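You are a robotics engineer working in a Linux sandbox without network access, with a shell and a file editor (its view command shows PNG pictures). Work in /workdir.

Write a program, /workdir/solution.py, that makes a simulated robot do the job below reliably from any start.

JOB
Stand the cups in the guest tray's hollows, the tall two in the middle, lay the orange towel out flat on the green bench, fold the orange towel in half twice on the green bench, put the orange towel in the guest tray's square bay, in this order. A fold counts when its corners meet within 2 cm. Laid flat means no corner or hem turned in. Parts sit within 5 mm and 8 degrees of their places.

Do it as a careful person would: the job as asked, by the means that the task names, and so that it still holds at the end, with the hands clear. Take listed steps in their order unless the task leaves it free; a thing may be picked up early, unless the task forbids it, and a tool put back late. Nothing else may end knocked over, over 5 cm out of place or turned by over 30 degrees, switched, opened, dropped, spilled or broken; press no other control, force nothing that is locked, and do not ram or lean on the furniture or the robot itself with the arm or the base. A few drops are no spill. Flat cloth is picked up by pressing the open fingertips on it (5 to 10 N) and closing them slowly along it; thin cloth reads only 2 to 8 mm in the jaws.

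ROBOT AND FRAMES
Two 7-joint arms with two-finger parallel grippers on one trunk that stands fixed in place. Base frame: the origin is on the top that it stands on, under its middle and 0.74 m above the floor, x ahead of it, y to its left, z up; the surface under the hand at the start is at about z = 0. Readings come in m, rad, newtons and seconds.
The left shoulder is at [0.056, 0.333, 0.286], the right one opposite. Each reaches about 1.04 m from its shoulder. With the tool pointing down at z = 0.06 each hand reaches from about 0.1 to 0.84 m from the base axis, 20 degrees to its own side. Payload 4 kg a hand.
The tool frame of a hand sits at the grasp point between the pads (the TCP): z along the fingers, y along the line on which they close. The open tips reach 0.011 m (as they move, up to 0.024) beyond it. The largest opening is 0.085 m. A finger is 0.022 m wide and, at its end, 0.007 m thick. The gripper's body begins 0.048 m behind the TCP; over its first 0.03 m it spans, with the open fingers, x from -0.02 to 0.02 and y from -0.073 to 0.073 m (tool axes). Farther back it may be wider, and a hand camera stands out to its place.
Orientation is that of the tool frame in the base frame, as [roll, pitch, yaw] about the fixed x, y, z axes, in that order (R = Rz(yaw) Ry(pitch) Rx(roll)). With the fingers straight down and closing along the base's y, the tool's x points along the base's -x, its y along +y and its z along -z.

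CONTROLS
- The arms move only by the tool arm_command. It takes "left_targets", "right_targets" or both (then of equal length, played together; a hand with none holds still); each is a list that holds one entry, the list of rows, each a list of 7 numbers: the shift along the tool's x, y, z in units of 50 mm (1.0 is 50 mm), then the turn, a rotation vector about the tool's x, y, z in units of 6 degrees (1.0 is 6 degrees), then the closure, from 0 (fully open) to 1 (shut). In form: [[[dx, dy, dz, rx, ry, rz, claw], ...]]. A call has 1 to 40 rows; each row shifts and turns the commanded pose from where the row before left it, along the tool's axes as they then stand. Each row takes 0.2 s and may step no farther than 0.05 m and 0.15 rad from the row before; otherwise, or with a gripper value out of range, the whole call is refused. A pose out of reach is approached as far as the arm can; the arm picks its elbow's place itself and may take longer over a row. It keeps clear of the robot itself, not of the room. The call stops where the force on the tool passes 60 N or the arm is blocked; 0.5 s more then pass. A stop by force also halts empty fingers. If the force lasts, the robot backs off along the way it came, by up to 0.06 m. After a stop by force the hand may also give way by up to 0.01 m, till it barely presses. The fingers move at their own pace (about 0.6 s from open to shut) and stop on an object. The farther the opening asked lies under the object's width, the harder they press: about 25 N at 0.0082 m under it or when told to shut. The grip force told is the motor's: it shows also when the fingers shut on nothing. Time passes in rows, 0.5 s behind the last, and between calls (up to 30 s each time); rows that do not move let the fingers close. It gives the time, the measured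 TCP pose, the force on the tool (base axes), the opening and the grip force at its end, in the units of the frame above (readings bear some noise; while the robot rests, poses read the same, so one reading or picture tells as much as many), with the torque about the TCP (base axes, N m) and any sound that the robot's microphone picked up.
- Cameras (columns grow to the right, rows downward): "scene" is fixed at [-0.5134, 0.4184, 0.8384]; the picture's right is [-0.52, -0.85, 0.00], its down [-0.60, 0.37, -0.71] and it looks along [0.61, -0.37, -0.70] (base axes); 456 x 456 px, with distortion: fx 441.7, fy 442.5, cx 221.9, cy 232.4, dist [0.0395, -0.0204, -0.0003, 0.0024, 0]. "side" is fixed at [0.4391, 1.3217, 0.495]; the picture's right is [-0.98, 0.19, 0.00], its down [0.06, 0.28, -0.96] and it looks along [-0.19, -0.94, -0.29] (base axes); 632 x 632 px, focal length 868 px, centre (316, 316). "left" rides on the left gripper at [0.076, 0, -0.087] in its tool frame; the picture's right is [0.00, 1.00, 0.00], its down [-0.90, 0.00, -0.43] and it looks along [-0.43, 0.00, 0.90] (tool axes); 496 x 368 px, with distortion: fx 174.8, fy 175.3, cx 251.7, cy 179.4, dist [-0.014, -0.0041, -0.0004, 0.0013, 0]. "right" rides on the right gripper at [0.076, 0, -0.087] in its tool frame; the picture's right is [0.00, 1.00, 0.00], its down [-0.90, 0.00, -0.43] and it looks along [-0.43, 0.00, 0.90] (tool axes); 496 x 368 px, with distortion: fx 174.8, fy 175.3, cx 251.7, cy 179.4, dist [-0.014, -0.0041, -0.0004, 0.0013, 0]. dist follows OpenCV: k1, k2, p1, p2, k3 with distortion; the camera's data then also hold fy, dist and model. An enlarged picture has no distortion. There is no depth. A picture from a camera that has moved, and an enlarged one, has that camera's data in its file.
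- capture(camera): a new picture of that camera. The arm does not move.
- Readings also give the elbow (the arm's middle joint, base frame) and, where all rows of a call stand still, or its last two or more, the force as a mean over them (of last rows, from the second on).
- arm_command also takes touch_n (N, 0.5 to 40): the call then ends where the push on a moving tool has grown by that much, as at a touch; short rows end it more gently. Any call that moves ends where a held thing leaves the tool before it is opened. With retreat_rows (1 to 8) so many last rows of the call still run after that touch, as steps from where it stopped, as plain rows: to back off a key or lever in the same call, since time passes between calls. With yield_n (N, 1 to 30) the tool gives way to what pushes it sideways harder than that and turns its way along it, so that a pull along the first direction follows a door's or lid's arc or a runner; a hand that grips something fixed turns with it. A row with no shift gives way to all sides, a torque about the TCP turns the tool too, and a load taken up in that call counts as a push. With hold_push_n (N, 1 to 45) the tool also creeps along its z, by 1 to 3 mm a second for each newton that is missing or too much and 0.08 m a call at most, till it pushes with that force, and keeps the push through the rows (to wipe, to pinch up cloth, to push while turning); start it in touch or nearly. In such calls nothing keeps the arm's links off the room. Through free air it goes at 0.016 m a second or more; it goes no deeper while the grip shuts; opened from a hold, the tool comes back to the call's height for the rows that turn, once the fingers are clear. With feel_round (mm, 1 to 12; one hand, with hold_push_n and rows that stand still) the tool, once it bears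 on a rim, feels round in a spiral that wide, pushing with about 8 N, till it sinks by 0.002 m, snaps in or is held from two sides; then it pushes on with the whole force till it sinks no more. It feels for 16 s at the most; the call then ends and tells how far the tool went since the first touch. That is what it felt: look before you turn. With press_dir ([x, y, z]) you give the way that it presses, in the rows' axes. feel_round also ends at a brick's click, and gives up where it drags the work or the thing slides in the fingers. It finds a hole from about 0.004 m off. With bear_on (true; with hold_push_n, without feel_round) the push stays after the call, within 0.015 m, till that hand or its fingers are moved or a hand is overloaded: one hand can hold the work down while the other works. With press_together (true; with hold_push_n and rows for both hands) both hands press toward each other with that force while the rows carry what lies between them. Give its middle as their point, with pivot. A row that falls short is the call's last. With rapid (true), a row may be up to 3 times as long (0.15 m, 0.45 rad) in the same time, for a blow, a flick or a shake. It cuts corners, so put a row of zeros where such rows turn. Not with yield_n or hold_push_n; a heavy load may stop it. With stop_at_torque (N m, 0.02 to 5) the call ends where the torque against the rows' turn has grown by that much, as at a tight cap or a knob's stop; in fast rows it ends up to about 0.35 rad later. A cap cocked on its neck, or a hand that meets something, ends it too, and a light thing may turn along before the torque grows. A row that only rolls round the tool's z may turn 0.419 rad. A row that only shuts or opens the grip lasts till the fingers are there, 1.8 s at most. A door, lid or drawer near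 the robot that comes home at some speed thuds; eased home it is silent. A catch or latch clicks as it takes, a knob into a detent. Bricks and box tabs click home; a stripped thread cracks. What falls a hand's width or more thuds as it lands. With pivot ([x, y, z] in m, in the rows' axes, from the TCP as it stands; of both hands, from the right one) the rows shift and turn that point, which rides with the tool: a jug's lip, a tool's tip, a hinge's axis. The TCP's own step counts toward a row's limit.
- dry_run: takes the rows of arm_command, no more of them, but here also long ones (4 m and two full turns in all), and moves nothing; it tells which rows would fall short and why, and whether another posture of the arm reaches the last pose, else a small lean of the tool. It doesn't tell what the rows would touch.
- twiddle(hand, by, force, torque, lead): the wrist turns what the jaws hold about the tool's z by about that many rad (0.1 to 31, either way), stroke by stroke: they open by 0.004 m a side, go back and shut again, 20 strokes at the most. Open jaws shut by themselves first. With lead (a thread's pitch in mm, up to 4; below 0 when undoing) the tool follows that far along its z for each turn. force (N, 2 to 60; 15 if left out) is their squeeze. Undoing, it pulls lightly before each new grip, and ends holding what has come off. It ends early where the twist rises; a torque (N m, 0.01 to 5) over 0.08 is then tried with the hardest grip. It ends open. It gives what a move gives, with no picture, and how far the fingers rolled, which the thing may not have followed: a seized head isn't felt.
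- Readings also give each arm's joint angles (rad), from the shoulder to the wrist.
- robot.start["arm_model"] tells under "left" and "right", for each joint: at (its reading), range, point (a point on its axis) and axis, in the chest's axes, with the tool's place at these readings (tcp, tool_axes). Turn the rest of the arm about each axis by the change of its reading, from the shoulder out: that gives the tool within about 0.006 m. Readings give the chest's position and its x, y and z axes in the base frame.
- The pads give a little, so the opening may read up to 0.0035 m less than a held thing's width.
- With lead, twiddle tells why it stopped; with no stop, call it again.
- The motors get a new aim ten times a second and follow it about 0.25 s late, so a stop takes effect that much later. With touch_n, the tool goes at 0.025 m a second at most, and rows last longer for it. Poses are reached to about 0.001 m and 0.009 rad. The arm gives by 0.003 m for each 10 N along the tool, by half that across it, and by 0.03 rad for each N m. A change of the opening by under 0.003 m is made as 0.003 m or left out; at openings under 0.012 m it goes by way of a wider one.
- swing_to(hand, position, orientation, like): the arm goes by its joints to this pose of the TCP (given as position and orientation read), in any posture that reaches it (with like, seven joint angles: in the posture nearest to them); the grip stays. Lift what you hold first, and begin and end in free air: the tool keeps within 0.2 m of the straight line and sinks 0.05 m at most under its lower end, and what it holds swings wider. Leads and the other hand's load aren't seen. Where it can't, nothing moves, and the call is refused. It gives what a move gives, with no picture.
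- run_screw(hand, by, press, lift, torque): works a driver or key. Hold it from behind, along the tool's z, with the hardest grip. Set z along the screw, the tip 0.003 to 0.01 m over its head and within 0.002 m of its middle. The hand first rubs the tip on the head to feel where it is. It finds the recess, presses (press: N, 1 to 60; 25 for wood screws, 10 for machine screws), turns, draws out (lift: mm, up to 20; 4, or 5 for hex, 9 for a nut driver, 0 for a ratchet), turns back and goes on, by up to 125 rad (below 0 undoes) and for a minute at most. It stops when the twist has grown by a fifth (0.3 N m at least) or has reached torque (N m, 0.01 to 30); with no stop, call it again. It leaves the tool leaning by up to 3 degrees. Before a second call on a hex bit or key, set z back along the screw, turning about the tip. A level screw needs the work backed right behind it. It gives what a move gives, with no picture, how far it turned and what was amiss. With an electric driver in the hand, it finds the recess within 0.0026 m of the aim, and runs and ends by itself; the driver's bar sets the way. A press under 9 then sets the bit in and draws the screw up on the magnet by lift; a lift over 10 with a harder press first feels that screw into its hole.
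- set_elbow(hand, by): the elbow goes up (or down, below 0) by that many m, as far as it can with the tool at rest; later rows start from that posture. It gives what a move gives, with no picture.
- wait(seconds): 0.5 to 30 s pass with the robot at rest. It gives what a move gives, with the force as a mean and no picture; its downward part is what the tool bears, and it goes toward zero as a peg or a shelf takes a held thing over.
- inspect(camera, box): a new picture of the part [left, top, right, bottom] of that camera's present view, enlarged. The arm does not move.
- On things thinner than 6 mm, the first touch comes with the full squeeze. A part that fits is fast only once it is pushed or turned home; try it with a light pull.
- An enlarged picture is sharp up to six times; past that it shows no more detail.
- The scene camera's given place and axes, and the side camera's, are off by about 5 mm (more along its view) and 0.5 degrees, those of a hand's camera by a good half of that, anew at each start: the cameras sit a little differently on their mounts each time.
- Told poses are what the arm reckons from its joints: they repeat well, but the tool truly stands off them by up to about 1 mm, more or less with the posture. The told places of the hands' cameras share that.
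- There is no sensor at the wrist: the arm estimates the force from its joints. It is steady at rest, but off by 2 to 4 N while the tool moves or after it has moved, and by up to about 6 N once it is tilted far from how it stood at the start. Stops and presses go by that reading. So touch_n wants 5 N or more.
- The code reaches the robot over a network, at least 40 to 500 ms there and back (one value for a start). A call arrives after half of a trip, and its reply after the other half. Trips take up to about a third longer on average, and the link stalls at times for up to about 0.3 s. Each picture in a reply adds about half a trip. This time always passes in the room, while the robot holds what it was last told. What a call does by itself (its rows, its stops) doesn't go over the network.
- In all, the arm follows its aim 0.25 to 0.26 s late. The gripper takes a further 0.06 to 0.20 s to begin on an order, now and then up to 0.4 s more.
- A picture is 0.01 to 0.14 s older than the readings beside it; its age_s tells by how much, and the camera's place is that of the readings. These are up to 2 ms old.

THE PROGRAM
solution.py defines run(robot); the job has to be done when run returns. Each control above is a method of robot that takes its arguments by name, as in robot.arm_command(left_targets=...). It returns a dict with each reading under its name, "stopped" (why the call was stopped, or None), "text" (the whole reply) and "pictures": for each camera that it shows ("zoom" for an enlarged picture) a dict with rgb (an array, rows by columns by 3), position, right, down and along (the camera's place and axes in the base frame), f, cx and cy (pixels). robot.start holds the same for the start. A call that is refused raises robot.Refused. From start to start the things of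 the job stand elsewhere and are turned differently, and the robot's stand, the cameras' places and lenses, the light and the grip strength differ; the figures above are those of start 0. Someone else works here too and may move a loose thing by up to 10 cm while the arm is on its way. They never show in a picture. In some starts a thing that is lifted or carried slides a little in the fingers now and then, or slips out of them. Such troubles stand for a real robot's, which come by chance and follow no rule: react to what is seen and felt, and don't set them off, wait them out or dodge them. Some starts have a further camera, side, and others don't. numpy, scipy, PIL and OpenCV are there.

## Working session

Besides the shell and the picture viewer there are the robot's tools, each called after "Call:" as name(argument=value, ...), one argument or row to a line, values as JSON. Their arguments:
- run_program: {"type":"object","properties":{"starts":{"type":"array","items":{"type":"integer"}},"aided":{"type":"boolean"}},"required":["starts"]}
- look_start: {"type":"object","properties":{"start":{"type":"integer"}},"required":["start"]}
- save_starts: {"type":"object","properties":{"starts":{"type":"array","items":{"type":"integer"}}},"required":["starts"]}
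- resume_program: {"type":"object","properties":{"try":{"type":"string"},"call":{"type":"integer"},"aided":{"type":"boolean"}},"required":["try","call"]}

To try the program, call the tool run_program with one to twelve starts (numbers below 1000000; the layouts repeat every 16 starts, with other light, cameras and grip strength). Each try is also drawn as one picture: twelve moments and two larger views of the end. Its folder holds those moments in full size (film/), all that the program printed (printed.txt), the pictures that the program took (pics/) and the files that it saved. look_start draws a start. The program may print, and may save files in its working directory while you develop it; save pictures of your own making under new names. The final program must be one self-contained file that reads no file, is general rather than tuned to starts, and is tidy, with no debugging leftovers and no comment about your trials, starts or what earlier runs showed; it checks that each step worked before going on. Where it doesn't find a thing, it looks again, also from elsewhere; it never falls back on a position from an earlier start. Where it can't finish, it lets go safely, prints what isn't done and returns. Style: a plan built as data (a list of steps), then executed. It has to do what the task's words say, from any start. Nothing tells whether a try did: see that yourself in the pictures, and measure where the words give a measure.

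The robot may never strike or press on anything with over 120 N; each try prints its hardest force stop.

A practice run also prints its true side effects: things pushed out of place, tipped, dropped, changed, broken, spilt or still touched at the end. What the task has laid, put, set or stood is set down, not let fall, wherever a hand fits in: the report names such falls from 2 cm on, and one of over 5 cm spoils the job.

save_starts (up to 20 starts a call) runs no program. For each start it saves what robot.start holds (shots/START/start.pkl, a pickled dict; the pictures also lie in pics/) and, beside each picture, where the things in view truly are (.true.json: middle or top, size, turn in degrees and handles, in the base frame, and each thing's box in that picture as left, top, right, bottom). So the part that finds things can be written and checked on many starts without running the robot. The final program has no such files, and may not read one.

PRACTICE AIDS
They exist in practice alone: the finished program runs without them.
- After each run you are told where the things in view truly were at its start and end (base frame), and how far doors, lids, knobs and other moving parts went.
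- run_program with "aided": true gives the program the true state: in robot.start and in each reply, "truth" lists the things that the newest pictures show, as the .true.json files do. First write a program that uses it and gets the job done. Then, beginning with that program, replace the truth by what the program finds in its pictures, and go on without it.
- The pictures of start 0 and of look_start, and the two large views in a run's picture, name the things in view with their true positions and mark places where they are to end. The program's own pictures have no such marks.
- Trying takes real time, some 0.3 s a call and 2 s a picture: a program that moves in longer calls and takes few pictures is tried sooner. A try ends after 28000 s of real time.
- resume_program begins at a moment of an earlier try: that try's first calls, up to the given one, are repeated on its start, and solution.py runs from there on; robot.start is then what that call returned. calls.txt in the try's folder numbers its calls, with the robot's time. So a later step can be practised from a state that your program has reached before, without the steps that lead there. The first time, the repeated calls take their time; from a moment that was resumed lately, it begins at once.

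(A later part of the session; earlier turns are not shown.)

View /workdir/tmp/m.png

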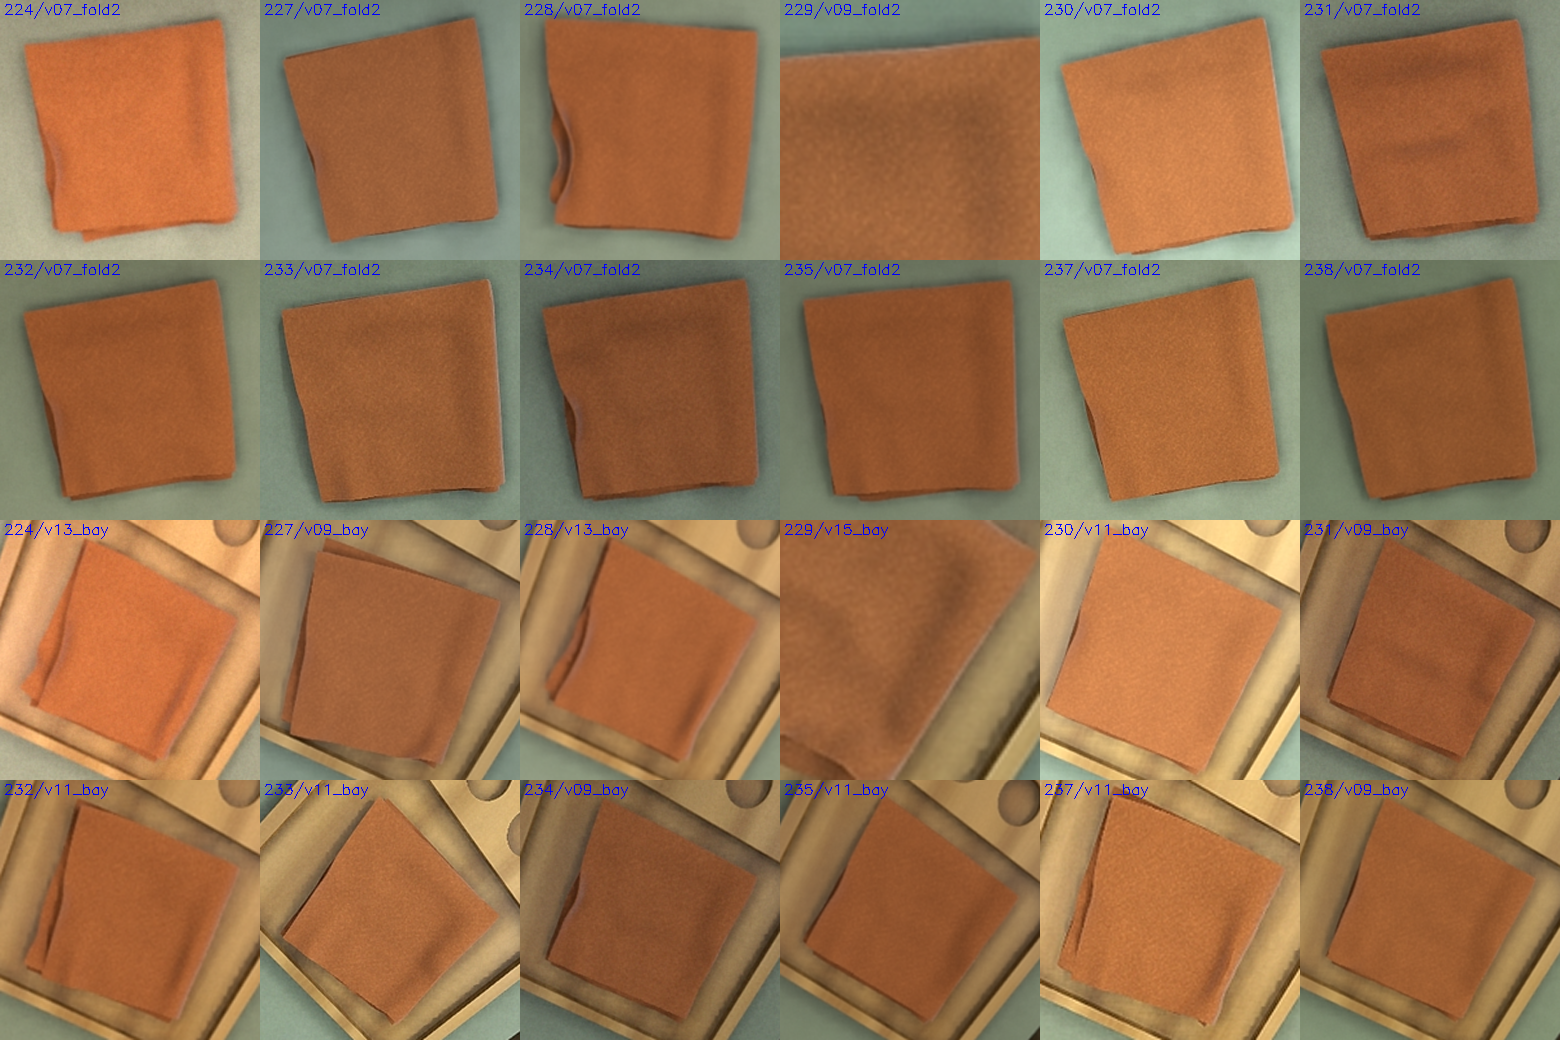

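```bash
cd /workdir; wc -l src/*.py; cat src/50_fold.py
```

```text
  486 src/10_core.py
  169 src/20_tray.py
   82 src/22_cups.py
  118 src/24_cupmove.py
  126 src/26_cupdo.py
  151 src/30_outline.py
   59 src/40_cloth.py
  195 src/45_spread.py
  108 src/48_corners.py
  206 src/50_fold.py
  111 src/60_plan.py
 1811 total

# ---------------------------------------------------------------- folding the towel

FINGER_HALF = 0.011                  # half the width of a fingertip
CLEAR = 0.014                        # how far outside a hem the finger that sweeps it up comes down
ARC = 0.057                          # how high a hem rises over the ends of its way
FOLDING = ((0.2, 0.132), (0.17, 0.116), (0.12, 0.102), (0.06, 0.054), (0.02, 0.02), (0.0, 0.012))  # run to go, height


@dataclass
class Sweep:
    """A grip on the border of a stack of layers. One finger pins the stack, `bite` inside its border; the other comes
    down outside it, lower by `step`, and sweeps the border up against the first."""
    border: np.ndarray
    inward: np.ndarray
    bite: float
    step: float

    @property
    def pin(self):
        return self.border + self.bite * self.inward

    @property
    def start(self):
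        return self.pose(bearing(self.inward) + np.pi / 2, self.bite + CLEAR, 0.0)

    def pose(self, heading, opening, z):
        """The hand with its pinning finger at height z."""
        roll = self.step / (max(opening, 0.016) + 0.007)
        return Pose(self.pin - self.inward * opening / 2, z - roll * opening / 2, heading, opening,
                    roll=roll * (leftward(toward(heading)) @ self.inward))


def sweep_up(rig, sweeps, starts, thickness, depth):
    """Take these grips from these starts, and tell whether all jaws hold cloth; if not, let go again."""
    touch = thickness + max(FINGER_HALF * abs(p.lean) - sweeps[h].step / 2 for h, p in starts.items())
    ways = {}
    for h, low in press_on(rig, starts, touch, depth).items():
        note('TOUCH', low.z + depth - touch, low.roll, rig.read_pose(h).roll, rig.force(h))  # DEV
        closing = [sweeps[h].pose(low.heading, opening, low.z + abs(low.roll) * low.opening / 2).but(lean=low.lean)
                   for opening in np.linspace(low.opening, 0, round(low.opening / 0.004) + 1)]
        ways[h] = closing + [closing[-1].shifted(up=up) for up in (0.0, 0.0, depth, depth + 0.004)]
    rig.move(ways)
    note('HELD', [rig.width(h) for h in starts]); gaps(rig, 'pinched')  # DEV
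    if all(0.0015 < rig.width(h) < 0.02 for h in starts):
        return True
    smooth_out(rig, {h: p.opening for h, p in starts.items()}, {h: sweeps[h].inward for h in starts}, thickness)
    return False


def wipe_over(rig, way):
    """Open both hands, and wipe the ridge that they held over toward `way` with the fingers that are behind it."""
    ways = {}
    for h in HANDS:
        apart = rig.pose[h].shifted(0.003 * way).but(opening=0.03)
        wiped = apart.shifted(0.035 * way, 0.004)
        ways[h] = [rig.pose[h].blend(apart, 0.5), apart, apart, wiped, wiped.but(z=0.06), wiped.but(z=ABOVE)]
    rig.move(ways, step=0.015)


def fold_once(job):
    """Both hands lift the middle line till the halves hang side by side, and lay them down together."""
    rig, way = job.rig, AHEAD * (job.laid.onward if job.laid else -1)
    a, b, c, d = from_side(job.towel.quad, -LEFT)
    ends = {"right": (a + b) / 2, "left": (c + d) / 2}
    line = unit(ends["left"] - ends["right"])
    crease, ways = job.work + 0.065 * way, {}
    for h in HANDS:
        grip = Pose(ends[h] - SIDE[h] * 0.02 * line, 0.0, bearing(line), 0.036)
        last = Pose(crease + SIDE[h] * (dist(*ends.values()) / 2 - 0.02) * LEFT, 0.0, np.pi / 2, 0.0)
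        laying = [last.shifted(-way * run).but(z=z) for run, z in FOLDING]
        ways[h] = [grip, grip.but(opening=0.0).blend(laying[0], 0.3).but(z=0.08)] + laying + [laying[-1].shifted(0.04 * way)]
    ways = rig.fit_all(ways)
    if len(pinch(rig, together(ways, 0))) < 2:
        return smooth_out(rig, {h: 0.04 for h in HANDS})
    job.folds, job.laid, job.towel_left = 1, Laid(crease, way[0], False), (job.work, 0.18)
    rig.move({h: poses[1:3] for h, poses in ways.items()}, step=0.025)
    rig.move({h: poses[3:-1] for h, poses in ways.items()}, step=0.02)
    wipe_over(rig, way)


def fold_again(job):
    """The right hand turns the strip's end that is near the tray over onto its far end, like a page, and strokes it down."""
    rig, hand, bite, tilt = job.rig, "right", 0.042, 0.7
    a, b, c, d = from_side(job.towel.quad, LEFT)
    outward, to_hems = leftward(unit(c - d)), job.laid.onward * unit(c - d)
    sweep = Sweep((a + b) / 2 + 0.016 * job.laid.onward * unit(b - a), leftward(unit(b - a)), bite, LAYER)
    start = Pose(sweep.pin, 0.02, sweep.start.heading, 0.0)
    end = Pose((c + d) / 2 + 0.013 * to_hems - 0.028 * outward, 0.014, start.heading + wrap(bearing(outward) - bearing(sweep.inward)), 0.0)
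    roll = -tilt * (leftward(toward(end.heading)) @ outward)
    arc = [start.blend(end, (1 - np.cos(t)) / 2).shifted(up=ARC * np.sin(t)).but(roll=roll * min(t / 1.9, 1))
           for t in np.linspace(0, np.pi, 17)]
    apart = arc[-1].shifted(-0.01 * np.cos(tilt) * outward, 0.01 * np.sin(tilt)).but(opening=0.02)
    off = [arc[-1].blend(apart, 0.5), apart, apart] + [apart.shifted(0.052 * outward, up) for up in (0.029, 0.06)]
    aside, z0, z1 = ((0.012, 0.012, 0.009), (0.006, 0.009, 0.007))[KK % 2]
    down = [end.shifted(outward * run + aside * to_hems).but(z=z) for run, z in (
        (-0.04, 0.08), (-0.04, 0.03), (-0.04, z0), (0.042, z1), (0.042, 0.08))]
    way = rig.fit_all({hand: [sweep.start] + arc + off + down})[hand]
    if sweep_up(rig, {hand: sweep}, {hand: way[0]}, 1.3 * LAYER, 0.0045):
        job.folds, job.towel_left = 2, ((a + b + 3 * c + 3 * d) / 8, 0.14)
        rig.go(hand, *way[1:1 + len(arc)], step=0.02)
        gaps(rig, 'end')  # DEV
        rig.go(hand, *way[1 + len(arc):-len(down)], step=0.012)
        gaps(rig, 'free')  # DEV
        rig.go(hand, *way[-len(down):], step=0.015)


def stroke(rig, sweep, openings, height, depth):
    """With the pinning finger pressed on cloth at this height, move the other one through these openings."""
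    way = rig.fit_all({"left": [sweep.pose(sweep.start.heading, opening, 0.0) for opening in openings]})["left"]
    low = press_on(rig, {"left": way[0]}, height + way[0].z, depth)["left"]
    way = [p.shifted(up=low.z - way[0].z) for p in way]
    rig.go("left", *way, *(way[-1].shifted(up=up) for up in (0.0, 0.002, 0.01, 0.04, 0.1)))


def mend_corner(job):
    """At the corner that gapes most: where the top layer ends short, pin the lower ones and draw it toward their hems;
    else pin the towel and comb out over the corner, just above the layers."""
    worst = np.argmax(gaps_at_corners(job))
    (corner, axes), tips = open_corners(job)[worst], job.tips[worst]
    top, hem = tips[-1], tips[:2, 0].min()
    short = top[0] - hem
    if job.folds == 2 and short > 0.0105:
        inside, side, step = 0.016, 0.022, -0.003
        note('VAR draw', short, inside, side, step)  # DEV
        pin = corner + np.array([hem + 0.005, max(top[1], tips[0, 1]) + side]) @ axes
        openings = np.linspace(short + inside - 0.005, inside + 0.001, max(2, int((short - 0.006) / 0.0033) + 1))
        stroke(job.rig, Sweep(pin, -axes[0], 0.0, step), openings, job.tray.floor(corner) + 1.3 * LAYER, PRESS)
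    else:
        note('VAR comb')  # DEV
        inward = unit(axes.sum(axis=0))
        stroke(job.rig, Sweep(corner + MAX_OPENING * inward, inward, 0.0, -0.005), np.linspace(0.016, MAX_OPENING, 11), stack_height(job), 0.002)


def has_size(towel, length, width, over):
    """Whether the outline is about a rectangle of this size."""
    excess = np.sort(np.linalg.norm(towel.quad - np.roll(towel.quad, 1, 0), axis=1)) - [width, width, length, length]
    return excess.min() > -0.016 and excess.max() < over


def folded_once(job):
    return job.folds == 1 and has_size(job.towel, TOWEL_SIDE, TOWEL_SIDE / 2, 0.022)


def folded_twice(job):
    return job.folds == 2 and has_size(job.towel, TOWEL_SIDE / 2, TOWEL_SIDE / 2, 0.03)


# ---------------------------------------------------------------- putting the towel in the bay

def look_at_bay(job):
    look_at_tray(job, BAY, 0.24)


def waits_on_bench(job):
    return folded_twice(job) and not job.tray.covers(job.towel.line, 0.0).any()


def lies_in_bay(job):
    return folded_twice(job) and job.tray.in_bay(job.towel.line, 0.004).all()


def carry_to_bay(job):
    """Take the packet by its fold and draw it over the tray's rim into the bay."""
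    rig, bite, aside = job.rig, (0.029, 0.021)[KK // 2 % 2], job.laid.onward * 0.025
    way = max(TRAY_SIDES @ job.tray.axes, key=lambda side: side @ LEFT)
    a, b, c, d = from_side(job.towel.quad, way)
    sweep = Sweep((a + b) / 2 + aside * unit(b - a), leftward(unit(b - a)), bite, 2 * LAYER)
    lifted = Pose(sweep.pin + 0.02 * way, 0.015, sweep.start.heading, 0.0)
    end = Pose(job.tray.bay + way * (dist(a + b, c + d) / 4 - bite + 0.012) + 0.8 * aside * leftward(way), BAY_FLOOR + 0.01,
               lifted.heading + wrap(bearing(-way) - bearing(sweep.inward)), 0.0)
    rim = (end.xy - job.tray.centre) @ way + TRAY_HALF[1]
    over = [end.shifted(-way * run).but(z=z) for run, z in ((rim + 0.04, 0.04), (rim - 0.03, 0.04), (0.03, 0.028), (0, end.z))]
    apart = end.shifted(way * 0.012).but(opening=0.04)
    off = [end.blend(apart, 0.5), apart, apart, apart, apart.shifted(up=0.02), apart.shifted(up=0.08)]
    poses = rig.fit_all({"left": [sweep.start, lifted] + over + off})["left"]
    if sweep_up(rig, {"left": sweep}, {"left": poses[0]}, 2.7 * LAYER, 0.004):
        job.towel_left = job.tray.bay, 0.14
        rig.go("left", *poses[1:], step=0.015)


def skew(job):
    """How far the packet is turned against the tray."""
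    a, b, c, d = job.towel.quad
    return wrap(bearing(a - b + d - c + leftward(c - b + d - a)) - job.tray.yaw, np.pi / 2)


def lies_square(job):
    return dist(job.towel.quad.mean(axis=0), job.tray.bay) < 0.0035 and abs(skew(job)) < np.radians(4)


def slide_to_middle(job):
    """Press on the packet with both fingers and slide it to the middle of the bay."""
    rig, middle = job.rig, job.towel.quad.mean(axis=0)
    start = Pose(middle, 0.0, job.tray.yaw + np.pi / 2, 0.07)
    start, end = rig.fit_all({"left": [start, start.but(xy=job.tray.bay, heading=start.heading - skew(job))]})["left"]
    low = press_on(rig, {"left": start}, stack_height(job) + 0.001, 0.001)["left"]
    job.towel_left = job.tray.bay, 0.14
    rig.go("left", low, *(end.but(z=low.z + up) for up in (0.0, 0.0, 0.004)), step=0.005)
    rig.go("left", end.but(z=ABOVE))
    note('VAR slide')  # DEV


def mend_in_bay(job):
    """The same in the bay, where the packet first needs room from the rim."""
    mend_corner(job) if job.tray.in_bay(job.towel.line, -0.008).all() else slide_to_middle(job)
```

```bash
cd /workdir; cat src/60_plan.py; cat src/48_corners.py; cat dev/mk3.sh; cat dev/short.py
```

```text
# ---------------------------------------------------------------- the plan

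class Job:
    """The robot, and what it knows of the things."""

    def __init__(self, robot):
        self.rig = Rig(robot)
        self.tray = None
        self.seated, self.loose = [], []
        self.towel = None            # its outline at the last look
        self.towel_left = None       # middle and half size of the square that it was left in
        self.folds = 0
        self.laid = None
        self.tips = []               # of its corners, for each place where they are to meet
        self.missed = []             # places where a pinch caught nothing
        self.passes = self.idle = 0
        self.most_seen = 0.0
        self.looks = set()           # those that still hold

    @property
    def work(self):
        """The place on the bench, beside the tray, where the towel is laid out."""
        return np.array([min(0.43, self.tray.centre[0] + 0.04), min(0.0, self.tray.centre[1] - 0.31)])

    def allows(self, grip):
        """Whether a pinch may be tried here."""
        has_room = self.tray.in_bay(grip.xy, -0.028) or not self.tray.covers(grip.xy, 0.03)
        return has_room and all(dist(grip.xy, place) > 0.009 for place in self.missed)


@dataclass(frozen=True)
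class Step:
    name: str
    looks: tuple                     # take in the things
    done: Callable                   # whether they are as the step is to leave them
    act: Callable                    # makes one attempt
    tries: int
    ready: Callable = None           # whether an attempt can start from them; if not, the towel is laid flat anew


TOWEL, CORNERS = (look_at_towel,), (look_at_towel, look_at_corners)
LAY_FLAT = Step("lay the towel flat", TOWEL, lies_flat, flatten, 16)
PLAN = [
    Step("stand the cups in the tray", (look_at_cups,), cups_are_seated, seat_a_cup, 12),
    LAY_FLAT,
    Step("fold the towel in half", TOWEL, folded_once, fold_once, 3, lies_flat),
    Step("bring the first fold's corners together", CORNERS, corners_meet, mend_corner, 0, folded_once),
    Step("fold the towel in half again", TOWEL, folded_twice, fold_again, 4, folded_once),
    Step("bring the second fold's corners together", CORNERS, corners_meet, mend_corner, 2, folded_twice),
    Step("put the towel in the tray's bay", (look_at_bay, look_at_towel), lies_in_bay, carry_to_bay, 4, waits_on_bench),
    Step("bring its corners together in the bay", CORNERS, corners_meet, mend_in_bay, 4, lies_in_bay),
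    Step("slide the towel to the middle of the bay", TOWEL, lies_square, slide_to_middle, 3, lies_in_bay),
    Step("see that the cups still stand in the tray", (look_at_cups,), cups_are_seated, seat_a_cup, 3),
]
RESTARTS = 0


def recover(rig):
    """After a move that went wrong: open the hands, raise them and bring the arms to their usual posture."""
    for h in HANDS:
        try:
            apart = rig.pose[h].but(opening=min(rig.width(h) + 0.016, MAX_OPENING))
            if apart.z < HOVER - 0.005:
                rig.go(h, apart, apart, apart, apart.drawn_back(HOVER))
            rig.unwind(h)
        except Trouble as trouble:
            print(f"clearing the {h} hand: {trouble}")


def carry_out(job, step):
    """Look and act till the step is done; tells whether it is."""
    for tries_left in range(step.tries, -1, -1):
        try:
            for look in step.looks:
                if look not in job.looks:
                    look(job)
                    job.looks.add(look)
            if step.done(job):
                return True
            if not tries_left or step.ready and not step.ready(job):
                return False
            job.looks.clear()
            step.act(job)
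        except Trouble as trouble:
            print(f"{step.name}: {trouble}")
            note('TROUBLE', step.name, trouble)  # DEV
            job.looks.clear()
            recover(job.rig)
    return False


def run(robot):
    job = Job(robot)
    recover(job.rig)
    index, restarts = 0, RESTARTS
    while index < len(PLAN):
        step = PLAN[index]
        if carry_out(job, step):
            note('DONE', step.name)  # DEV
            index += 1
        elif step.ready and restarts:
            print(f"could not {step.name}; starting over with the towel")
            note('RESTART', step.name)  # DEV
            index, restarts = PLAN.index(LAY_FLAT), restarts - 1
        elif step.done is corners_meet:  # DEV
            index += 1  # DEV
        else:
            break
    recover(job.rig)
    print("not done: " + "; ".join(step.name for step in PLAN[index:]) if index < len(PLAN) else "done")

# ---------------------------------------------------------------- seeing where a folded towel's corners meet

TIP_CELL, TIP_CELLS = 0.00025, 260   # the views in which tips are sought: size of a cell, cells to each side
CORNER_VIEWS = ((0.0, -0.04), (-0.5, 0.07), (0.0, 0.07), (0.5, 0.07))  # turn from the diagonal, distance outside


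def from_side(quad, way):
    """The quad's corners, starting with those of the side that faces this way."""
    return np.roll(quad, -np.argmax((quad + np.roll(quad, -1, 0)) @ way), 0)


def open_corners(job):
    """The corners of the folded towel at which its own corners meet, each with the two axes that lead inward."""
    a, b, c, d = from_side(job.towel.quad, -job.laid.onward * AHEAD)
    along = unit(b - a + c - d)
    corners = [(a, np.array([along, leftward(along)])), (b, np.array([-along, leftward(along)]))]
    return sorted(corners, key=lambda corner: corner[0] @ LEFT)[:3 - job.folds]


def corner_pictures(rig, corner, axes, floor):
    """Enlarged pictures of a corner, from above and from aslant outside."""
    inward, pictures = bearing(axes.sum(axis=0)), []
    for turn, outside in CORNER_VIEWS:
        pose = Pose(corner - outside * toward(inward + turn), 0.075, inward + turn)
        fits = [fit for fit in rig.fits("left", [pose]) if np.cos(fit[1][0].heading - inward) > 0]
        if fits:
            pose = min(fits, key=lambda fit: fit[0])[1][0]
            if pictures and abs(pose.heading - rig.pose["left"].heading) < 2:
                rig.go("left", pose)
            else:
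                rig.approach({"left": pose})
            pictures.append(rig.close_up(square(corner + 0.02 * toward(inward), 0.045, floor + 0.008)))
    if len(pictures) < 2:
        raise Trouble("the camera does not get to the towel's corner")
    return pictures


def tip_scores(picture, corner, axes, z):
    """For each cell of a view on the plane at height z, how clearly two hems run inward from it along these axes."""
    steps = TIP_CELL * np.arange(-TIP_CELLS, TIP_CELLS + 1)
    rgb, seen = picture.sample(at_height(corner + np.stack(np.meshgrid(steps, steps, indexing="ij"), axis=-1) @ axes, z))
    rgb = cv2.GaussianBlur(rgb, (0, 0), 1.2)
    light, red = np.log(rgb[..., 0] + 20), redness(rgb)
    cloth = np.clip((red - np.median(red[340:420, 340:420]) + 0.2) / 0.1, 0, 1) * seen
    rays = []
    for axis in (0, 1):
        rise = np.tanh(np.gradient(light, axis=axis) / TIP_CELL / 80) * np.roll(cloth, -3, axis)
        border = np.tanh(6 * np.gradient(cv2.GaussianBlur(cloth, (0, 0), 1), axis=axis))
        hem = np.float32(np.where(border > 0.3, np.maximum(border, rise), rise))
        kernels = []
        for slope in np.linspace(-0.5, 0.5, 7):
            kernel = np.zeros((81, 81), np.float32)
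            run = np.arange(2, 26)
            kernel[40 + np.round(slope * run).astype(int), 40 + run] = 1 / len(run)
            kernels.append(kernel.T if axis else kernel)
        rays.append(np.max([cv2.filter2D(hem, -1, kernel) for kernel in kernels], axis=0))
    return np.minimum(*rays)


def see_tips(pictures, corner, axes, floor):
    """The places, along these axes and over the floor, where all pictures show a tip of cloth."""
    z = floor + 0.008
    grid = 0.001 * np.stack(np.meshgrid(np.arange(-20, 41), np.arange(-20, 41), np.arange(0, 34), indexing="ij"), axis=-1)
    places = np.concatenate([corner + grid[..., :2] @ axes, floor + grid[..., 2:]], axis=-1)
    scores = []
    for picture in pictures:
        rays = places - picture.position
        cells = ((picture.position + rays * (z - picture.position[2]) / rays[..., 2:])[..., :2] - corner) @ axes.T / TIP_CELL
        field = ndimage.maximum_filter(tip_scores(picture, corner, axes, z), 5)
        scores.append(ndimage.map_coordinates(cv2.GaussianBlur(field, (0, 0), 1.5), np.moveaxis(cells + TIP_CELLS, -1, 0), order=1))
    score = np.mean(scores, axis=0)
    peaks = (score == ndimage.maximum_filter(score, (5, 5, 9))) & (score > np.where(grid[..., 2] < 0.008, 0.82, 0.9))
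    peaks[[0, -1]] = peaks[:, [0, -1]] = False
    LAST[:] = [(round(float(v), 2), np.round(1000 * g).astype(int).tolist()) for v, g in sorted(zip(score[peaks], grid[peaks]), key=lambda p: -p[0])]  # DEV
    tips = grid[peaks][np.argsort(-score[peaks])[:4]]
    return tips[np.argsort(tips[:, 2])]


def with_lowest(tips):
    """These tips, after that of the lowest layer, which the others mostly hide."""
    if not len(tips):
        return np.zeros((1, 3))
    return np.vstack([[tips[0, 0] - max(tips[:, 0].min() - 0.004, 0), tips[0, 1], 0.0025], tips])


def look_at_corners(job):
    """Take the tips of the towel's corners, at each place where they are to meet."""
    floor, job.tips = job.tray.floor(job.towel.centre), []
    for corner, axes in open_corners(job):
        pictures = corner_pictures(job.rig, corner, axes, floor)
        job.tips.append(with_lowest(see_tips(pictures, corner, axes, floor)))
        seen_tips(job, pictures, corner, axes, floor)  # DEV


def gap_between(tips):
    return np.linalg.norm(tips[:, None] - tips, axis=-1).max()


def gaps_at_corners(job):
    """How far the tips are apart at each place; without the top one in sight, that has no bound."""
    lowest_top = (0.0, 0.008)[job.folds - 1]
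    return [gap_between(tips) if tips[-1, 2] > lowest_top else np.inf for tips in job.tips]


def corners_meet(job):
    return max(gaps_at_corners(job)) < 0.0185
LAST = []  # DEV
#!/bin/bash
cd /workdir; dev/mk.sh src/[2-6]*.py "$@" dev/devtail.py; python3 -m pyflakes solution.py 2>/dev/null

PLAN[0]=Step("tray",(look_at_bay,),lambda job:True,None,0); PLAN.pop(); PLAN.pop()
PLAN[1]=LAY_FLAT=replace(LAY_FLAT,tries=5)
PLAN[:]=[replace(s,tries=min(s.tries,1)) if s.done is corners_meet else s for s in PLAN]
PLAN.pop(3)
```

```bash
cd /workdir; cat src/10_core.py
```

```text
"""Sets out a guest tray: cups into its hollows, the towel laid flat, folded twice and put in its bay."""
from dataclasses import dataclass, replace
from functools import cached_property, lru_cache
from itertools import permutations, product
from typing import Callable

import cv2
import numpy as np
from scipy import ndimage
from scipy.optimize import least_squares
from scipy.spatial.transform import Rotation

HANDS = ("left", "right")
SIDE = {"left": 1.0, "right": -1.0}
OTHER = {"left": "right", "right": "left"}
AHEAD, LEFT = np.eye(2)

# The robot (m, rad).
MAX_OPENING = 0.085
UPPER_ARM, FOREARM, WRIST_TO_TCP = 0.42, 0.314, 0.31
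WRIST_RANGE = (0.272, 0.715)         # distance from shoulder to wrist at which an arm moves freely
TURN_RANGE = (0.15, 6.1)             # heading from the arm's own bearing, toward its own side
LEAST_BEND = 0.15                    # of the wrist; straighter, it may flip over
ELBOW_SWING = 0.45                   # twist of the forearm from which on the elbow counts as swung out
ABOVE = 0.11                         # height of the fingertips that clears all that stands on the bench
LEAST_GAP = 0.008                    # between the two arms
FAR_LIMIT = 0.64                     # beyond this x the hands keep as little of themselves as they can
LEANS = np.radians([0, 3, -3, 6, -6, 9, -9, 12, -12, 15, -15, 18, -18])
FINGERS_DOWN = np.diag([-1.0, 1.0, -1.0])
FINGER = np.array([(0.006, 0.003, back, 0.005) for back in (0.005, 0.015, 0.025, 0.035)]  # from the tip: x, out, back, radius
                  + [(0.005, 0.013, 0.044, 0.01), (0.005, 0.025, 0.052, 0.01), (0.013, 0.01, 0.057, 0.008)])
CAMERA_PLACE = np.array([0.076, 0.0, -0.087])
CAMERA_AXES = np.array([[0.0, 1.0, 0.0], [-0.9026, 0.0, -0.4305], [-0.4305, 0.0, 0.9026]]).T


class Trouble(Exception):
    """A move or a step that did not work out."""


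def unit(v):
    return np.asarray(v, float) / np.linalg.norm(v)


def dist(a, b):
    return float(np.linalg.norm(np.asarray(a) - np.asarray(b)))


def bearing(v):
    return float(np.arctan2(v[1], v[0]))


def toward(angle):
    return np.array([np.cos(angle), np.sin(angle)])


def leftward(v):
    return np.array([-v[1], v[0]])


def wrap(angle, period=2 * np.pi):
    return (angle + period / 2) % period - period / 2


def at_height(xy, z):
    xy = np.asarray(xy, float)
    return np.concatenate([xy, np.full(xy.shape[:-1] + (1,), z)], axis=-1)


def tip_reach(opening):
    """How far the fingertips stand beyond the TCP at this opening."""
    return 0.0238 - 0.0128 * (opening / MAX_OPENING) ** 3


def elbow_offset(wrist):
    """Where the raised elbow is, for a wrist at this offset from the shoulder."""
    reach = np.linalg.norm(wrist)
    along = (UPPER_ARM ** 2 - FOREARM ** 2 + reach ** 2) / (2 * reach)
    return along * wrist / reach + np.sqrt(max(UPPER_ARM ** 2 - along ** 2, 0)) * unit([0, 0, 1] - wrist * wrist[2] / reach ** 2)


# ---------------------------------------------------------------- moving

@dataclass(frozen=True, eq=False)
class Pose:
    """A hand with its fingers down, by the place of its fingertips. The camera looks at them toward `heading` and
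    the jaws close across it; `lean` carries the wrist toward the heading and `roll` to the right of it."""
    xy: np.ndarray
    z: float
    heading: float = 0.0
    opening: float = MAX_OPENING
    lean: float = 0.0
    roll: float = 0.0

    @cached_property
    def axes(self):
        heading, lean, roll = (cv2.Rodrigues(turn)[0] for turn in np.diag(np.float64([self.roll, self.lean, self.heading]))[::-1])
        return heading @ lean @ roll @ FINGERS_DOWN

    @cached_property
    def position(self):
        """Where the TCP is."""
        return at_height(self.xy, self.z) - tip_reach(self.opening) * self.axes[:, 2]

    def but(self, **changes):
        return replace(self, **changes)

    def shifted(self, by=(0.0, 0.0), up=0.0):
        return replace(self, xy=self.xy + np.asarray(by), z=self.z + up)

    def drawn_back(self, z):
        """This pose, drawn back along the fingers till their tips are at height z."""
        return self.shifted(self.axes[:2, 2] * (z - self.z) / self.axes[2, 2], z - self.z)

    def turned(self, halves):
        """The same grip, with the hand turned by so many half turns."""
        sign = -1 if halves % 2 else 1
        return replace(self, heading=self.heading + halves * np.pi, lean=sign * self.lean, roll=sign * self.roll)

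    @cached_property
    def balls(self):
        """Balls (x, y, z, radius) that fill the hand behind its fingers, the camera and the wrist."""
        knuckle = 0.026 + 0.28 * self.opening
        balls = np.array([[0, knuckle, -0.065, 0.025], [0, -knuckle, -0.065, 0.025], [*CAMERA_PLACE, 0.03],
                          [0.05, 0.02, -0.145, 0.03], [0.05, -0.02, -0.145, 0.03], [-0.038, 0, -0.115, 0.022],
                          [0, 0, -0.11, 0.045],
                          [0, 0, -0.17, 0.048], [0, 0, -0.24, 0.052], [0, 0, -WRIST_TO_TCP, 0.06]])
        balls[:, :3] = self.position + balls[:, :3] @ self.axes.T
        return balls

    @cached_property
    def finger_balls(self):
        """Balls that fill the fingers."""
        balls = np.vstack([(FINGER + [0, self.opening / 2, 0, 0]) * [i, j, -1, 1] for i, j in product((1, -1), repeat=2)])
        balls[:, :3] = at_height(self.xy, self.z) + balls[:, :3] @ self.axes.T
        return balls

    def blend(self, other, f):
        return Pose(**{name: (1 - f) * getattr(self, name) + f * getattr(other, name) for name in self.__dataclass_fields__})


class Rig:
    """The robot's arms, and the left hand's camera."""

    def __init__(self, robot):
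        self.robot = robot
        self.state = dict(robot.start)
        chest = np.array(self.state["chest position"])
        self.shoulder = {h: np.array([0.06, 0.33 * SIDE[h], 0.0]) + chest for h in HANDS}
        self.lens = robot.start["pictures"].get("left")
        self.mount = np.zeros(6)
        self.aim, self.pose = {}, {}
        for h in HANDS:
            self._take_reading(h, min(self.width(h), MAX_OPENING))

    def measured(self, hand):
        return (np.array(self.state[hand + "_position"], float),
                Rotation.from_euler("xyz", self.state[hand + "_orientation"]).as_matrix())

    def width(self, hand):
        return self.state[hand + "_width"]

    def force(self, hand):
        return np.array(self.state[hand + "_force"], float)

    def read_pose(self, hand):
        return self._pose_at(hand, self.pose[hand].opening)

    def _pose_at(self, hand, opening):
        position, axes = self.measured(hand)
        heading, lean, roll = Rotation.from_matrix(axes @ FINGERS_DOWN).as_euler("ZYX")
        tips = position + tip_reach(opening) * axes[:, 2]
        wound = bearing(position - self.shoulder[hand]) + SIDE[hand] * (np.pi - self.state[hand + "_joint angles"][6])
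        return Pose(tips[:2], tips[2], wound + wrap(heading - wound), opening, lean, roll)

    def _take_reading(self, hand, opening):
        self.aim[hand], self.pose[hand] = self.measured(hand), self._pose_at(hand, opening)

    def wrist_offset(self, hand, pose):
        return pose.position - WRIST_TO_TCP * pose.axes[:, 2] - self.shoulder[hand]

    def wrist_turn(self, hand, pose):
        return SIDE[hand] * (pose.heading - bearing(self.wrist_offset(hand, pose)))

    def wrist_bend(self, hand, pose):
        """How far the fingers point inward from the line of the forearm."""
        out = self.wrist_offset(hand, pose)
        forearm, level = out - elbow_offset(out), unit([out[0], out[1], 0])
        return np.arctan2(forearm @ level, -forearm[2]) - np.arctan2(pose.axes[:, 2] @ level, -pose.axes[2, 2])

    def reaches(self, hand, pose):
        return (WRIST_RANGE[0] - 1e-6 <= np.linalg.norm(self.wrist_offset(hand, pose)) <= WRIST_RANGE[1] + 1e-6
                and TURN_RANGE[0] <= self.wrist_turn(hand, pose) <= TURN_RANGE[1] and self.wrist_bend(hand, pose) > LEAST_BEND)

    def leaned(self, hand, pose):
        """This pose with the least lean at which the arm reaches it, or None."""
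        tries = (pose.but(lean=pose.lean + lean) for lean in LEANS)
        return next((p for p in tries if self.reaches(hand, p)), None)

    def eased(self, hand, poses):
        return [self.leaned(hand, p) or p for p in poses]

    @lru_cache(maxsize=2000)
    def arm_balls(self, hand, pose):
        """Balls that fill the hand and the forearm."""
        out = self.wrist_offset(hand, pose)
        forearm = self.shoulder[hand] + np.linspace(out, elbow_offset(out), 7)[1:]
        return np.vstack([pose.balls, at_height(forearm, 0.052)])

    def gap(self, left, right):
        """The room between the two arms in these poses."""
        a, b = self.arm_balls("left", left), self.arm_balls("right", right)
        return (np.linalg.norm(a[:, None, :3] - b[:, :3], axis=-1) - a[:, 3:] - b[:, 3]).min()

    def keep_apart(self, ways):
        """Whether the arms stay clear of each other as they come to their ways and go along them together."""
        left, right = (ways[h][0].but(z=ABOVE) for h in HANDS)
        coming = self.way_over("right", self.parked("right", right.heading), right)
        return all(self.gap(*pair) > LEAST_GAP for pair in (*zip(ways["left"], ways["right"]), *product([left], coming)))

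    def fits(self, hand, way):
        """Each way to turn these poses by half turns and lean them so that the arm reaches them all, with its cost."""
        for halves in range(-3, 4):
            poses = [p.turned(halves) for p in way]
            if all(-0.5 < self.wrist_turn(hand, p) < 7 for p in poses):
                poses = [self.leaned(hand, p) for p in poses]
                if all(poses):
                    far_side = max((p.balls[:, 0] + p.balls[:, 3]).max() for p in poses) - FAR_LIMIT
                    yield (max(abs(p.lean) for p in poses) + 20 * max(far_side, 0)
                           + 0.02 * abs(poses[0].heading - self.pose[hand].heading)), poses

    def fit(self, hand, way):
        """The easiest of these, or None."""
        return min(self.fits(hand, way), key=lambda fit: fit[0], default=(None, None))[1]

    def easiest_pair(self, choices, join=lambda ways: ways):
        """Of each hand's (cost, poses), the cheapest two that keep the arms apart, or None.
        `join` adapts the two ways to each other."""
        pairs = []
        for (cost, left), (other_cost, right) in product(choices["left"], choices["right"]):
            gap = self.gap(left[0], right[0])
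            if gap > LEAST_GAP:
                pairs.append((cost + other_cost + max(0.025 - gap, 0), {"left": left, "right": right}))
        joined = (join(ways) for _, ways in sorted(pairs, key=lambda pair: pair[0])[:200])
        return next((ways for ways in joined if self.keep_apart(ways)), None)

    def fit_all(self, ways):
        """These ways of one or both hands, fitted to the arms."""
        if len(ways) == 2:
            fitted = self.easiest_pair({h: list(self.fits(h, way)) for h, way in ways.items()})
        else:
            fitted = {h: self.fit(h, way) for h, way in ways.items()}
        if not (fitted and all(fitted.values())):
            raise Trouble("the hands do not get there")
        return fitted

    def _poses(self, ways, step):
        poses = {h: [self.pose[h]] for h in ways}
        for goals in zip(*ways.values()):
            legs = [(poses[h][-1], goal) for h, goal in zip(ways, goals)]
            count = max(max(dist(a.position, b.position) / step,
                            dist((a.heading, a.lean, a.roll), (b.heading, b.lean, b.roll)) / 0.125) for a, b in legs)
            count = max(1, int(np.ceil(count - 1e-6)))
            for h, (a, b) in zip(ways, legs):
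                poses[h] += [a.blend(b, (i + 1) / count) for i in range(count)]
        return {h: p[1:] for h, p in poses.items()}

    def _rows(self, hand, poses):
        position, axes = self.aim[hand]
        rows = []
        for pose in poses:
            shift = axes.T @ (pose.position - position) / 0.05
            turn = Rotation.from_matrix(axes.T @ pose.axes).as_rotvec() / np.radians(6)
            claw = np.clip(1 - pose.opening / MAX_OPENING, 0, 1)
            rows.append([float(v) for v in (*shift, *turn, claw)])
            position, axes = pose.position, pose.axes
        return [rows]

    def call(self, control, **arguments):
        try:
            reply = getattr(self.robot, control)(**arguments)
        except self.robot.Refused as refusal:
            raise Trouble(f"{control} was refused ({refusal})")
        self.state.update(reply)
        note_reply(self, control, reply)  # DEV
        return reply

    def move(self, ways, step=0.04, pressing=False, **options):
        """Take each hand through its list of poses, together. Returns True where a touch or a lost
        load ended the move early; raises Trouble where an arm was blocked or fell short."""
        poses = self._poses(ways, step)
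        for first in range(0, len(next(iter(poses.values()))), 40):
            part = {h: p[first:first + 40] for h, p in poses.items()}
            reply = self.call("arm_command", **{h + "_targets": self._rows(h, p) for h, p in part.items()}, **options)
            astray = max(dist(self.measured(h)[0], p[-1].position) for h, p in part.items()) > 0.012
            for h, p in part.items():
                if reply["stopped"] or astray:
                    self._take_reading(h, p[-1].opening)
                else:
                    self._arrive(h, p[-1], 0.0 if pressing else 0.5)
            if reply["stopped"] and "blocked" not in reply["stopped"]:
                return True
            if reply["stopped"] or astray:
                raise Trouble("an arm did not get to its pose")
        return False

    def _arrive(self, hand, goal, share):
        """Keep track of the pose that the robot aims at, which the next rows start from."""
        position, axes = self.measured(hand)
        lag = Rotation.from_matrix(goal.axes.T @ axes).as_rotvec()
        self.aim[hand] = (goal.position + share * (position - goal.position),
                          goal.axes @ Rotation.from_rotvec(share * lag).as_matrix())
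        self.pose[hand] = goal

    def go(self, hand, *poses, **options):
        return self.move({hand: list(poses)}, **options)

    def within_reach(self, hand, pose):
        """This pose, shifted toward the shoulder or away from it as far as the arm needs."""
        out = self.wrist_offset(hand, pose)
        limits = np.sqrt(np.maximum(np.square(WRIST_RANGE) - out[2] ** 2, 0))
        return pose.shifted(unit(out[:2]) * np.clip(np.hypot(*out[:2]), *limits) - out[:2])

    def upright(self, hand, pose):
        """This pose without its lean, under the same place of the wrist."""
        return pose.but(xy=(self.shoulder[hand] + self.wrist_offset(hand, pose))[:2], lean=0.0, roll=0.0)

    def round_shoulder(self, hand, start, end, f, wider=0.0):
        """The pose at share f of the way from start to end, with the wrist on a curve round the shoulder."""
        a, b = (self.wrist_offset(hand, p)[:2] for p in (start, end))
        out = (1 - f) * np.hypot(*a) + f * np.hypot(*b) + wider * np.sin(np.pi * f)
        pose = start.blend(end, f)
        wrist = out * toward((1 - f) * bearing(a) + f * bearing(b))
        return self.within_reach(hand, pose.shifted(wrist - self.wrist_offset(hand, pose)[:2]))

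    def way_over(self, hand, start, goal):
        """The way from one pose to another, upright and over everything on the bench."""
        ends = [p.but(z=max(p.z, ABOVE)) for p in (start, goal)]
        way = [self.round_shoulder(hand, *ends, f) for f in np.linspace(0, 1, 6)]
        if abs(goal.heading - start.heading) > 1:
            way[1:-1] = [self.within_reach(hand, self.upright(hand, p)) for p in way[1:-1]]
        return way + [goal]

    def travel(self, goals):
        self.move({h: self.way_over(h, self.pose[h], goal) for h, goal in goals.items()}, step=0.042)
        for h in goals:
            self.raise_elbow(h)

    def raise_elbow(self, hand):
        """Bring the elbow back over the arm if it has swung out."""
        if abs(self.state[hand + "_joint angles"][4]) > ELBOW_SWING:
            self.call("set_elbow", hand=hand, by=0.3)
            self._take_reading(hand, self.pose[hand].opening)

    def parked(self, hand, heading):
        return Pose(np.array([0.38, 0.48 * SIDE[hand]]), 0.22, SIDE[hand] * np.clip(SIDE[hand] * heading, 0.7, 6.3))

    def park(self, hand):
        goal = self.parked(hand, self.pose[hand].heading)
        if dist(self.pose[hand].position, goal.position) > 0.01:
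            self.travel({hand: goal})

    def approach(self, goals):
        """Travel so that the hands do their turning while they are well apart."""
        self.park("right")
        if "right" not in goals:
            return self.travel(goals)
        left = goals.get("left", self.parked("left", self.pose["left"].heading))
        self.travel({"left": left, "right": self.parked("right", goals["right"].heading)})
        self.travel({"right": goals["right"]})

    def unwind(self, hand):
        """Bring the arm to the posture that all moves reckon with: shoulder forward, elbow up."""
        angles = self.state[hand + "_joint angles"]
        if angles[1] < -0.3 or angles[5] < 0 or max(abs(angles[2]), abs(angles[4])) > 2.2:
            angle = np.clip(bearing(self.wrist_offset(hand, self.pose[hand])), -0.6, 0.6)
            ready = Pose(self.shoulder[hand][:2] + 0.38 * toward(angle), 0.3, angle + SIDE[hand] * 1.0)
            self.call("swing_to", hand=hand, position=ready.position.tolist(), like=[-angle, 0.4, 0, 1.5, 0, 1.3, np.pi - 1.0],
                      orientation=Rotation.from_matrix(ready.axes).as_euler("xyz").tolist())
            self._take_reading(hand, self.pose[hand].opening)

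    def look_from(self, xy, z, turn=None):
        """Hold the left hand open over this place, or as near as it gets. `turn` is its heading from the arm's bearing."""
        if turn is None:
            turn = np.clip(self.wrist_turn("left", self.pose["left"]), 0.3, 5.9)
        self.park("right")
        self.unwind("left")
        self.travel({"left": self.within_reach("left", Pose(np.asarray(xy), z, bearing(xy - self.shoulder["left"][:2]) + turn))})

    def picture(self):
        return Picture(self.call("capture", camera="left")["pictures"]["left"], self.mount)

    def close_up(self, points):
        """An enlarged picture that holds these points."""
        self.lens = self.lens or self.picture().data
        position, axes = self.measured("left")
        seen = (points - position - axes @ CAMERA_PLACE) @ axes @ CAMERA_AXES
        pixels = [self.lens["cx"], self.lens["cy"]] + self.lens["f"] * seen[:, :2] / np.maximum(seen[:, 2:], 0.02)
        size = np.array(self.lens["rgb"].shape[1::-1])
        low = np.clip(pixels.min(0), 0, size - 40)
        high = np.clip(pixels.max(0), low + 40, size)
        return Picture(self.call("inspect", camera="left", box=[int(v) for v in (*low, *high)])["pictures"]["zoom"], self.mount)


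# ---------------------------------------------------------------- pictures

class Picture:
    """A picture with its camera. `mount` corrects the camera's told place (m) and axes (rad)."""

    def __init__(self, data, mount=None):
        self.data = data
        self.rgb = np.asarray(data["rgb"], np.float32)
        self.axes = np.stack([data["right"], data["down"], data["along"]], axis=1).astype(float)
        self.position = np.array(data["position"], float)
        if mount is not None:
            self.position = self.position + self.axes @ mount[:3]
            self.axes = self.axes @ Rotation.from_rotvec(mount[3:]).as_matrix()
        self.focal = np.array([data["f"], data.get("fy", data["f"])])
        self.centre = np.array([data["cx"], data["cy"]])

    def project(self, points):
        seen = (points - self.position) @ self.axes
        depth = np.maximum(seen[..., 2], 1e-3)
        x, y = np.clip(seen[..., 0] / depth, -2, 2), np.clip(seen[..., 1] / depth, -2, 2)
        if self.data.get("dist") is not None:
            k1, k2, p1, p2, k3 = self.data["dist"]
            r2 = x * x + y * y
            k = 1 + r2 * (k1 + r2 * (k2 + r2 * k3))
            x, y = (x * k + 2 * p1 * x * y + p2 * (r2 + 2 * x * x), y * k + p1 * (r2 + 2 * y * y) + 2 * p2 * x * y)
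        return self.centre + self.focal * np.stack([x, y], axis=-1)

    def on_plane(self, pixels, z):
        """Where pixels of an enlarged picture lie at height z."""
        rays = at_height((pixels - self.centre) / self.focal, 1.0) @ self.axes.T
        return (self.position + rays * ((z - self.position[2]) / rays[..., 2])[..., None])[..., :2]

    def sample(self, points):
        """The colours at a grid of points, and which of these are in the picture."""
        pixels = self.project(points).astype(np.float32)
        inside = np.all((pixels >= 1) & (pixels <= np.array(self.rgb.shape[1::-1]) - 2), axis=-1)
        colours = cv2.remap(self.rgb, pixels[..., 0], pixels[..., 1], cv2.INTER_LINEAR, borderMode=cv2.BORDER_REPLICATE)
        return colours, inside


def redness(rgb):
    return np.log((rgb[..., 0] + 3) / (rgb[..., 1] + 3))


def yellowness(rgb):
    return np.log((rgb[..., 1] + 3) / (rgb[..., 2] + 3))


class TopView:
    """A picture laid out on the plane at height z: rows run along x, columns along y."""

    def __init__(self, picture, centre, half, z, cell=0.001):
        self.picture, self.cell = picture, cell
        self.origin = np.asarray(centre, float) - half
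        counts = np.round(2 * np.broadcast_to(half, 2) / cell).astype(int) + 1
        self.grid = self.origin + cell * np.stack(np.indices(counts), axis=-1)
        self.rgb, self.seen = picture.sample(at_height(self.grid, z))
        smooth = cv2.GaussianBlur(self.rgb, (0, 0), 0.8)
        red, yellow = redness(smooth), yellowness(smooth)
        green = self.seen & (red < 0.08) & (red > -0.25) & (yellow - red > 0.13)
        self.bench = np.median(smooth[green], axis=0) if green.sum() > 200 else np.array([130.0, 140.0, 118.0])
        self.red = red - redness(self.bench)
        self.yellow = yellow - yellowness(self.bench)

    def place(self, cells):
        return self.origin + self.cell * np.asarray(cells, float)

    def value(self, field, xy):
        cells = (np.asarray(xy) - self.origin) / self.cell
        return ndimage.map_coordinates(np.asarray(field, np.float32), np.moveaxis(cells, -1, 0), order=1)


def square(centre, half, z):
    return at_height(centre + half * np.array([[1, 1], [1, -1], [-1, -1], [-1, 1]]), z)


def disc(radius):
    return cv2.getStructuringElement(cv2.MORPH_ELLIPSE, (2 * radius + 1, 2 * radius + 1))


def opened(mask, radius):
    return cv2.morphologyEx(mask.astype(np.uint8), cv2.MORPH_OPEN, disc(radius)) > 0
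```

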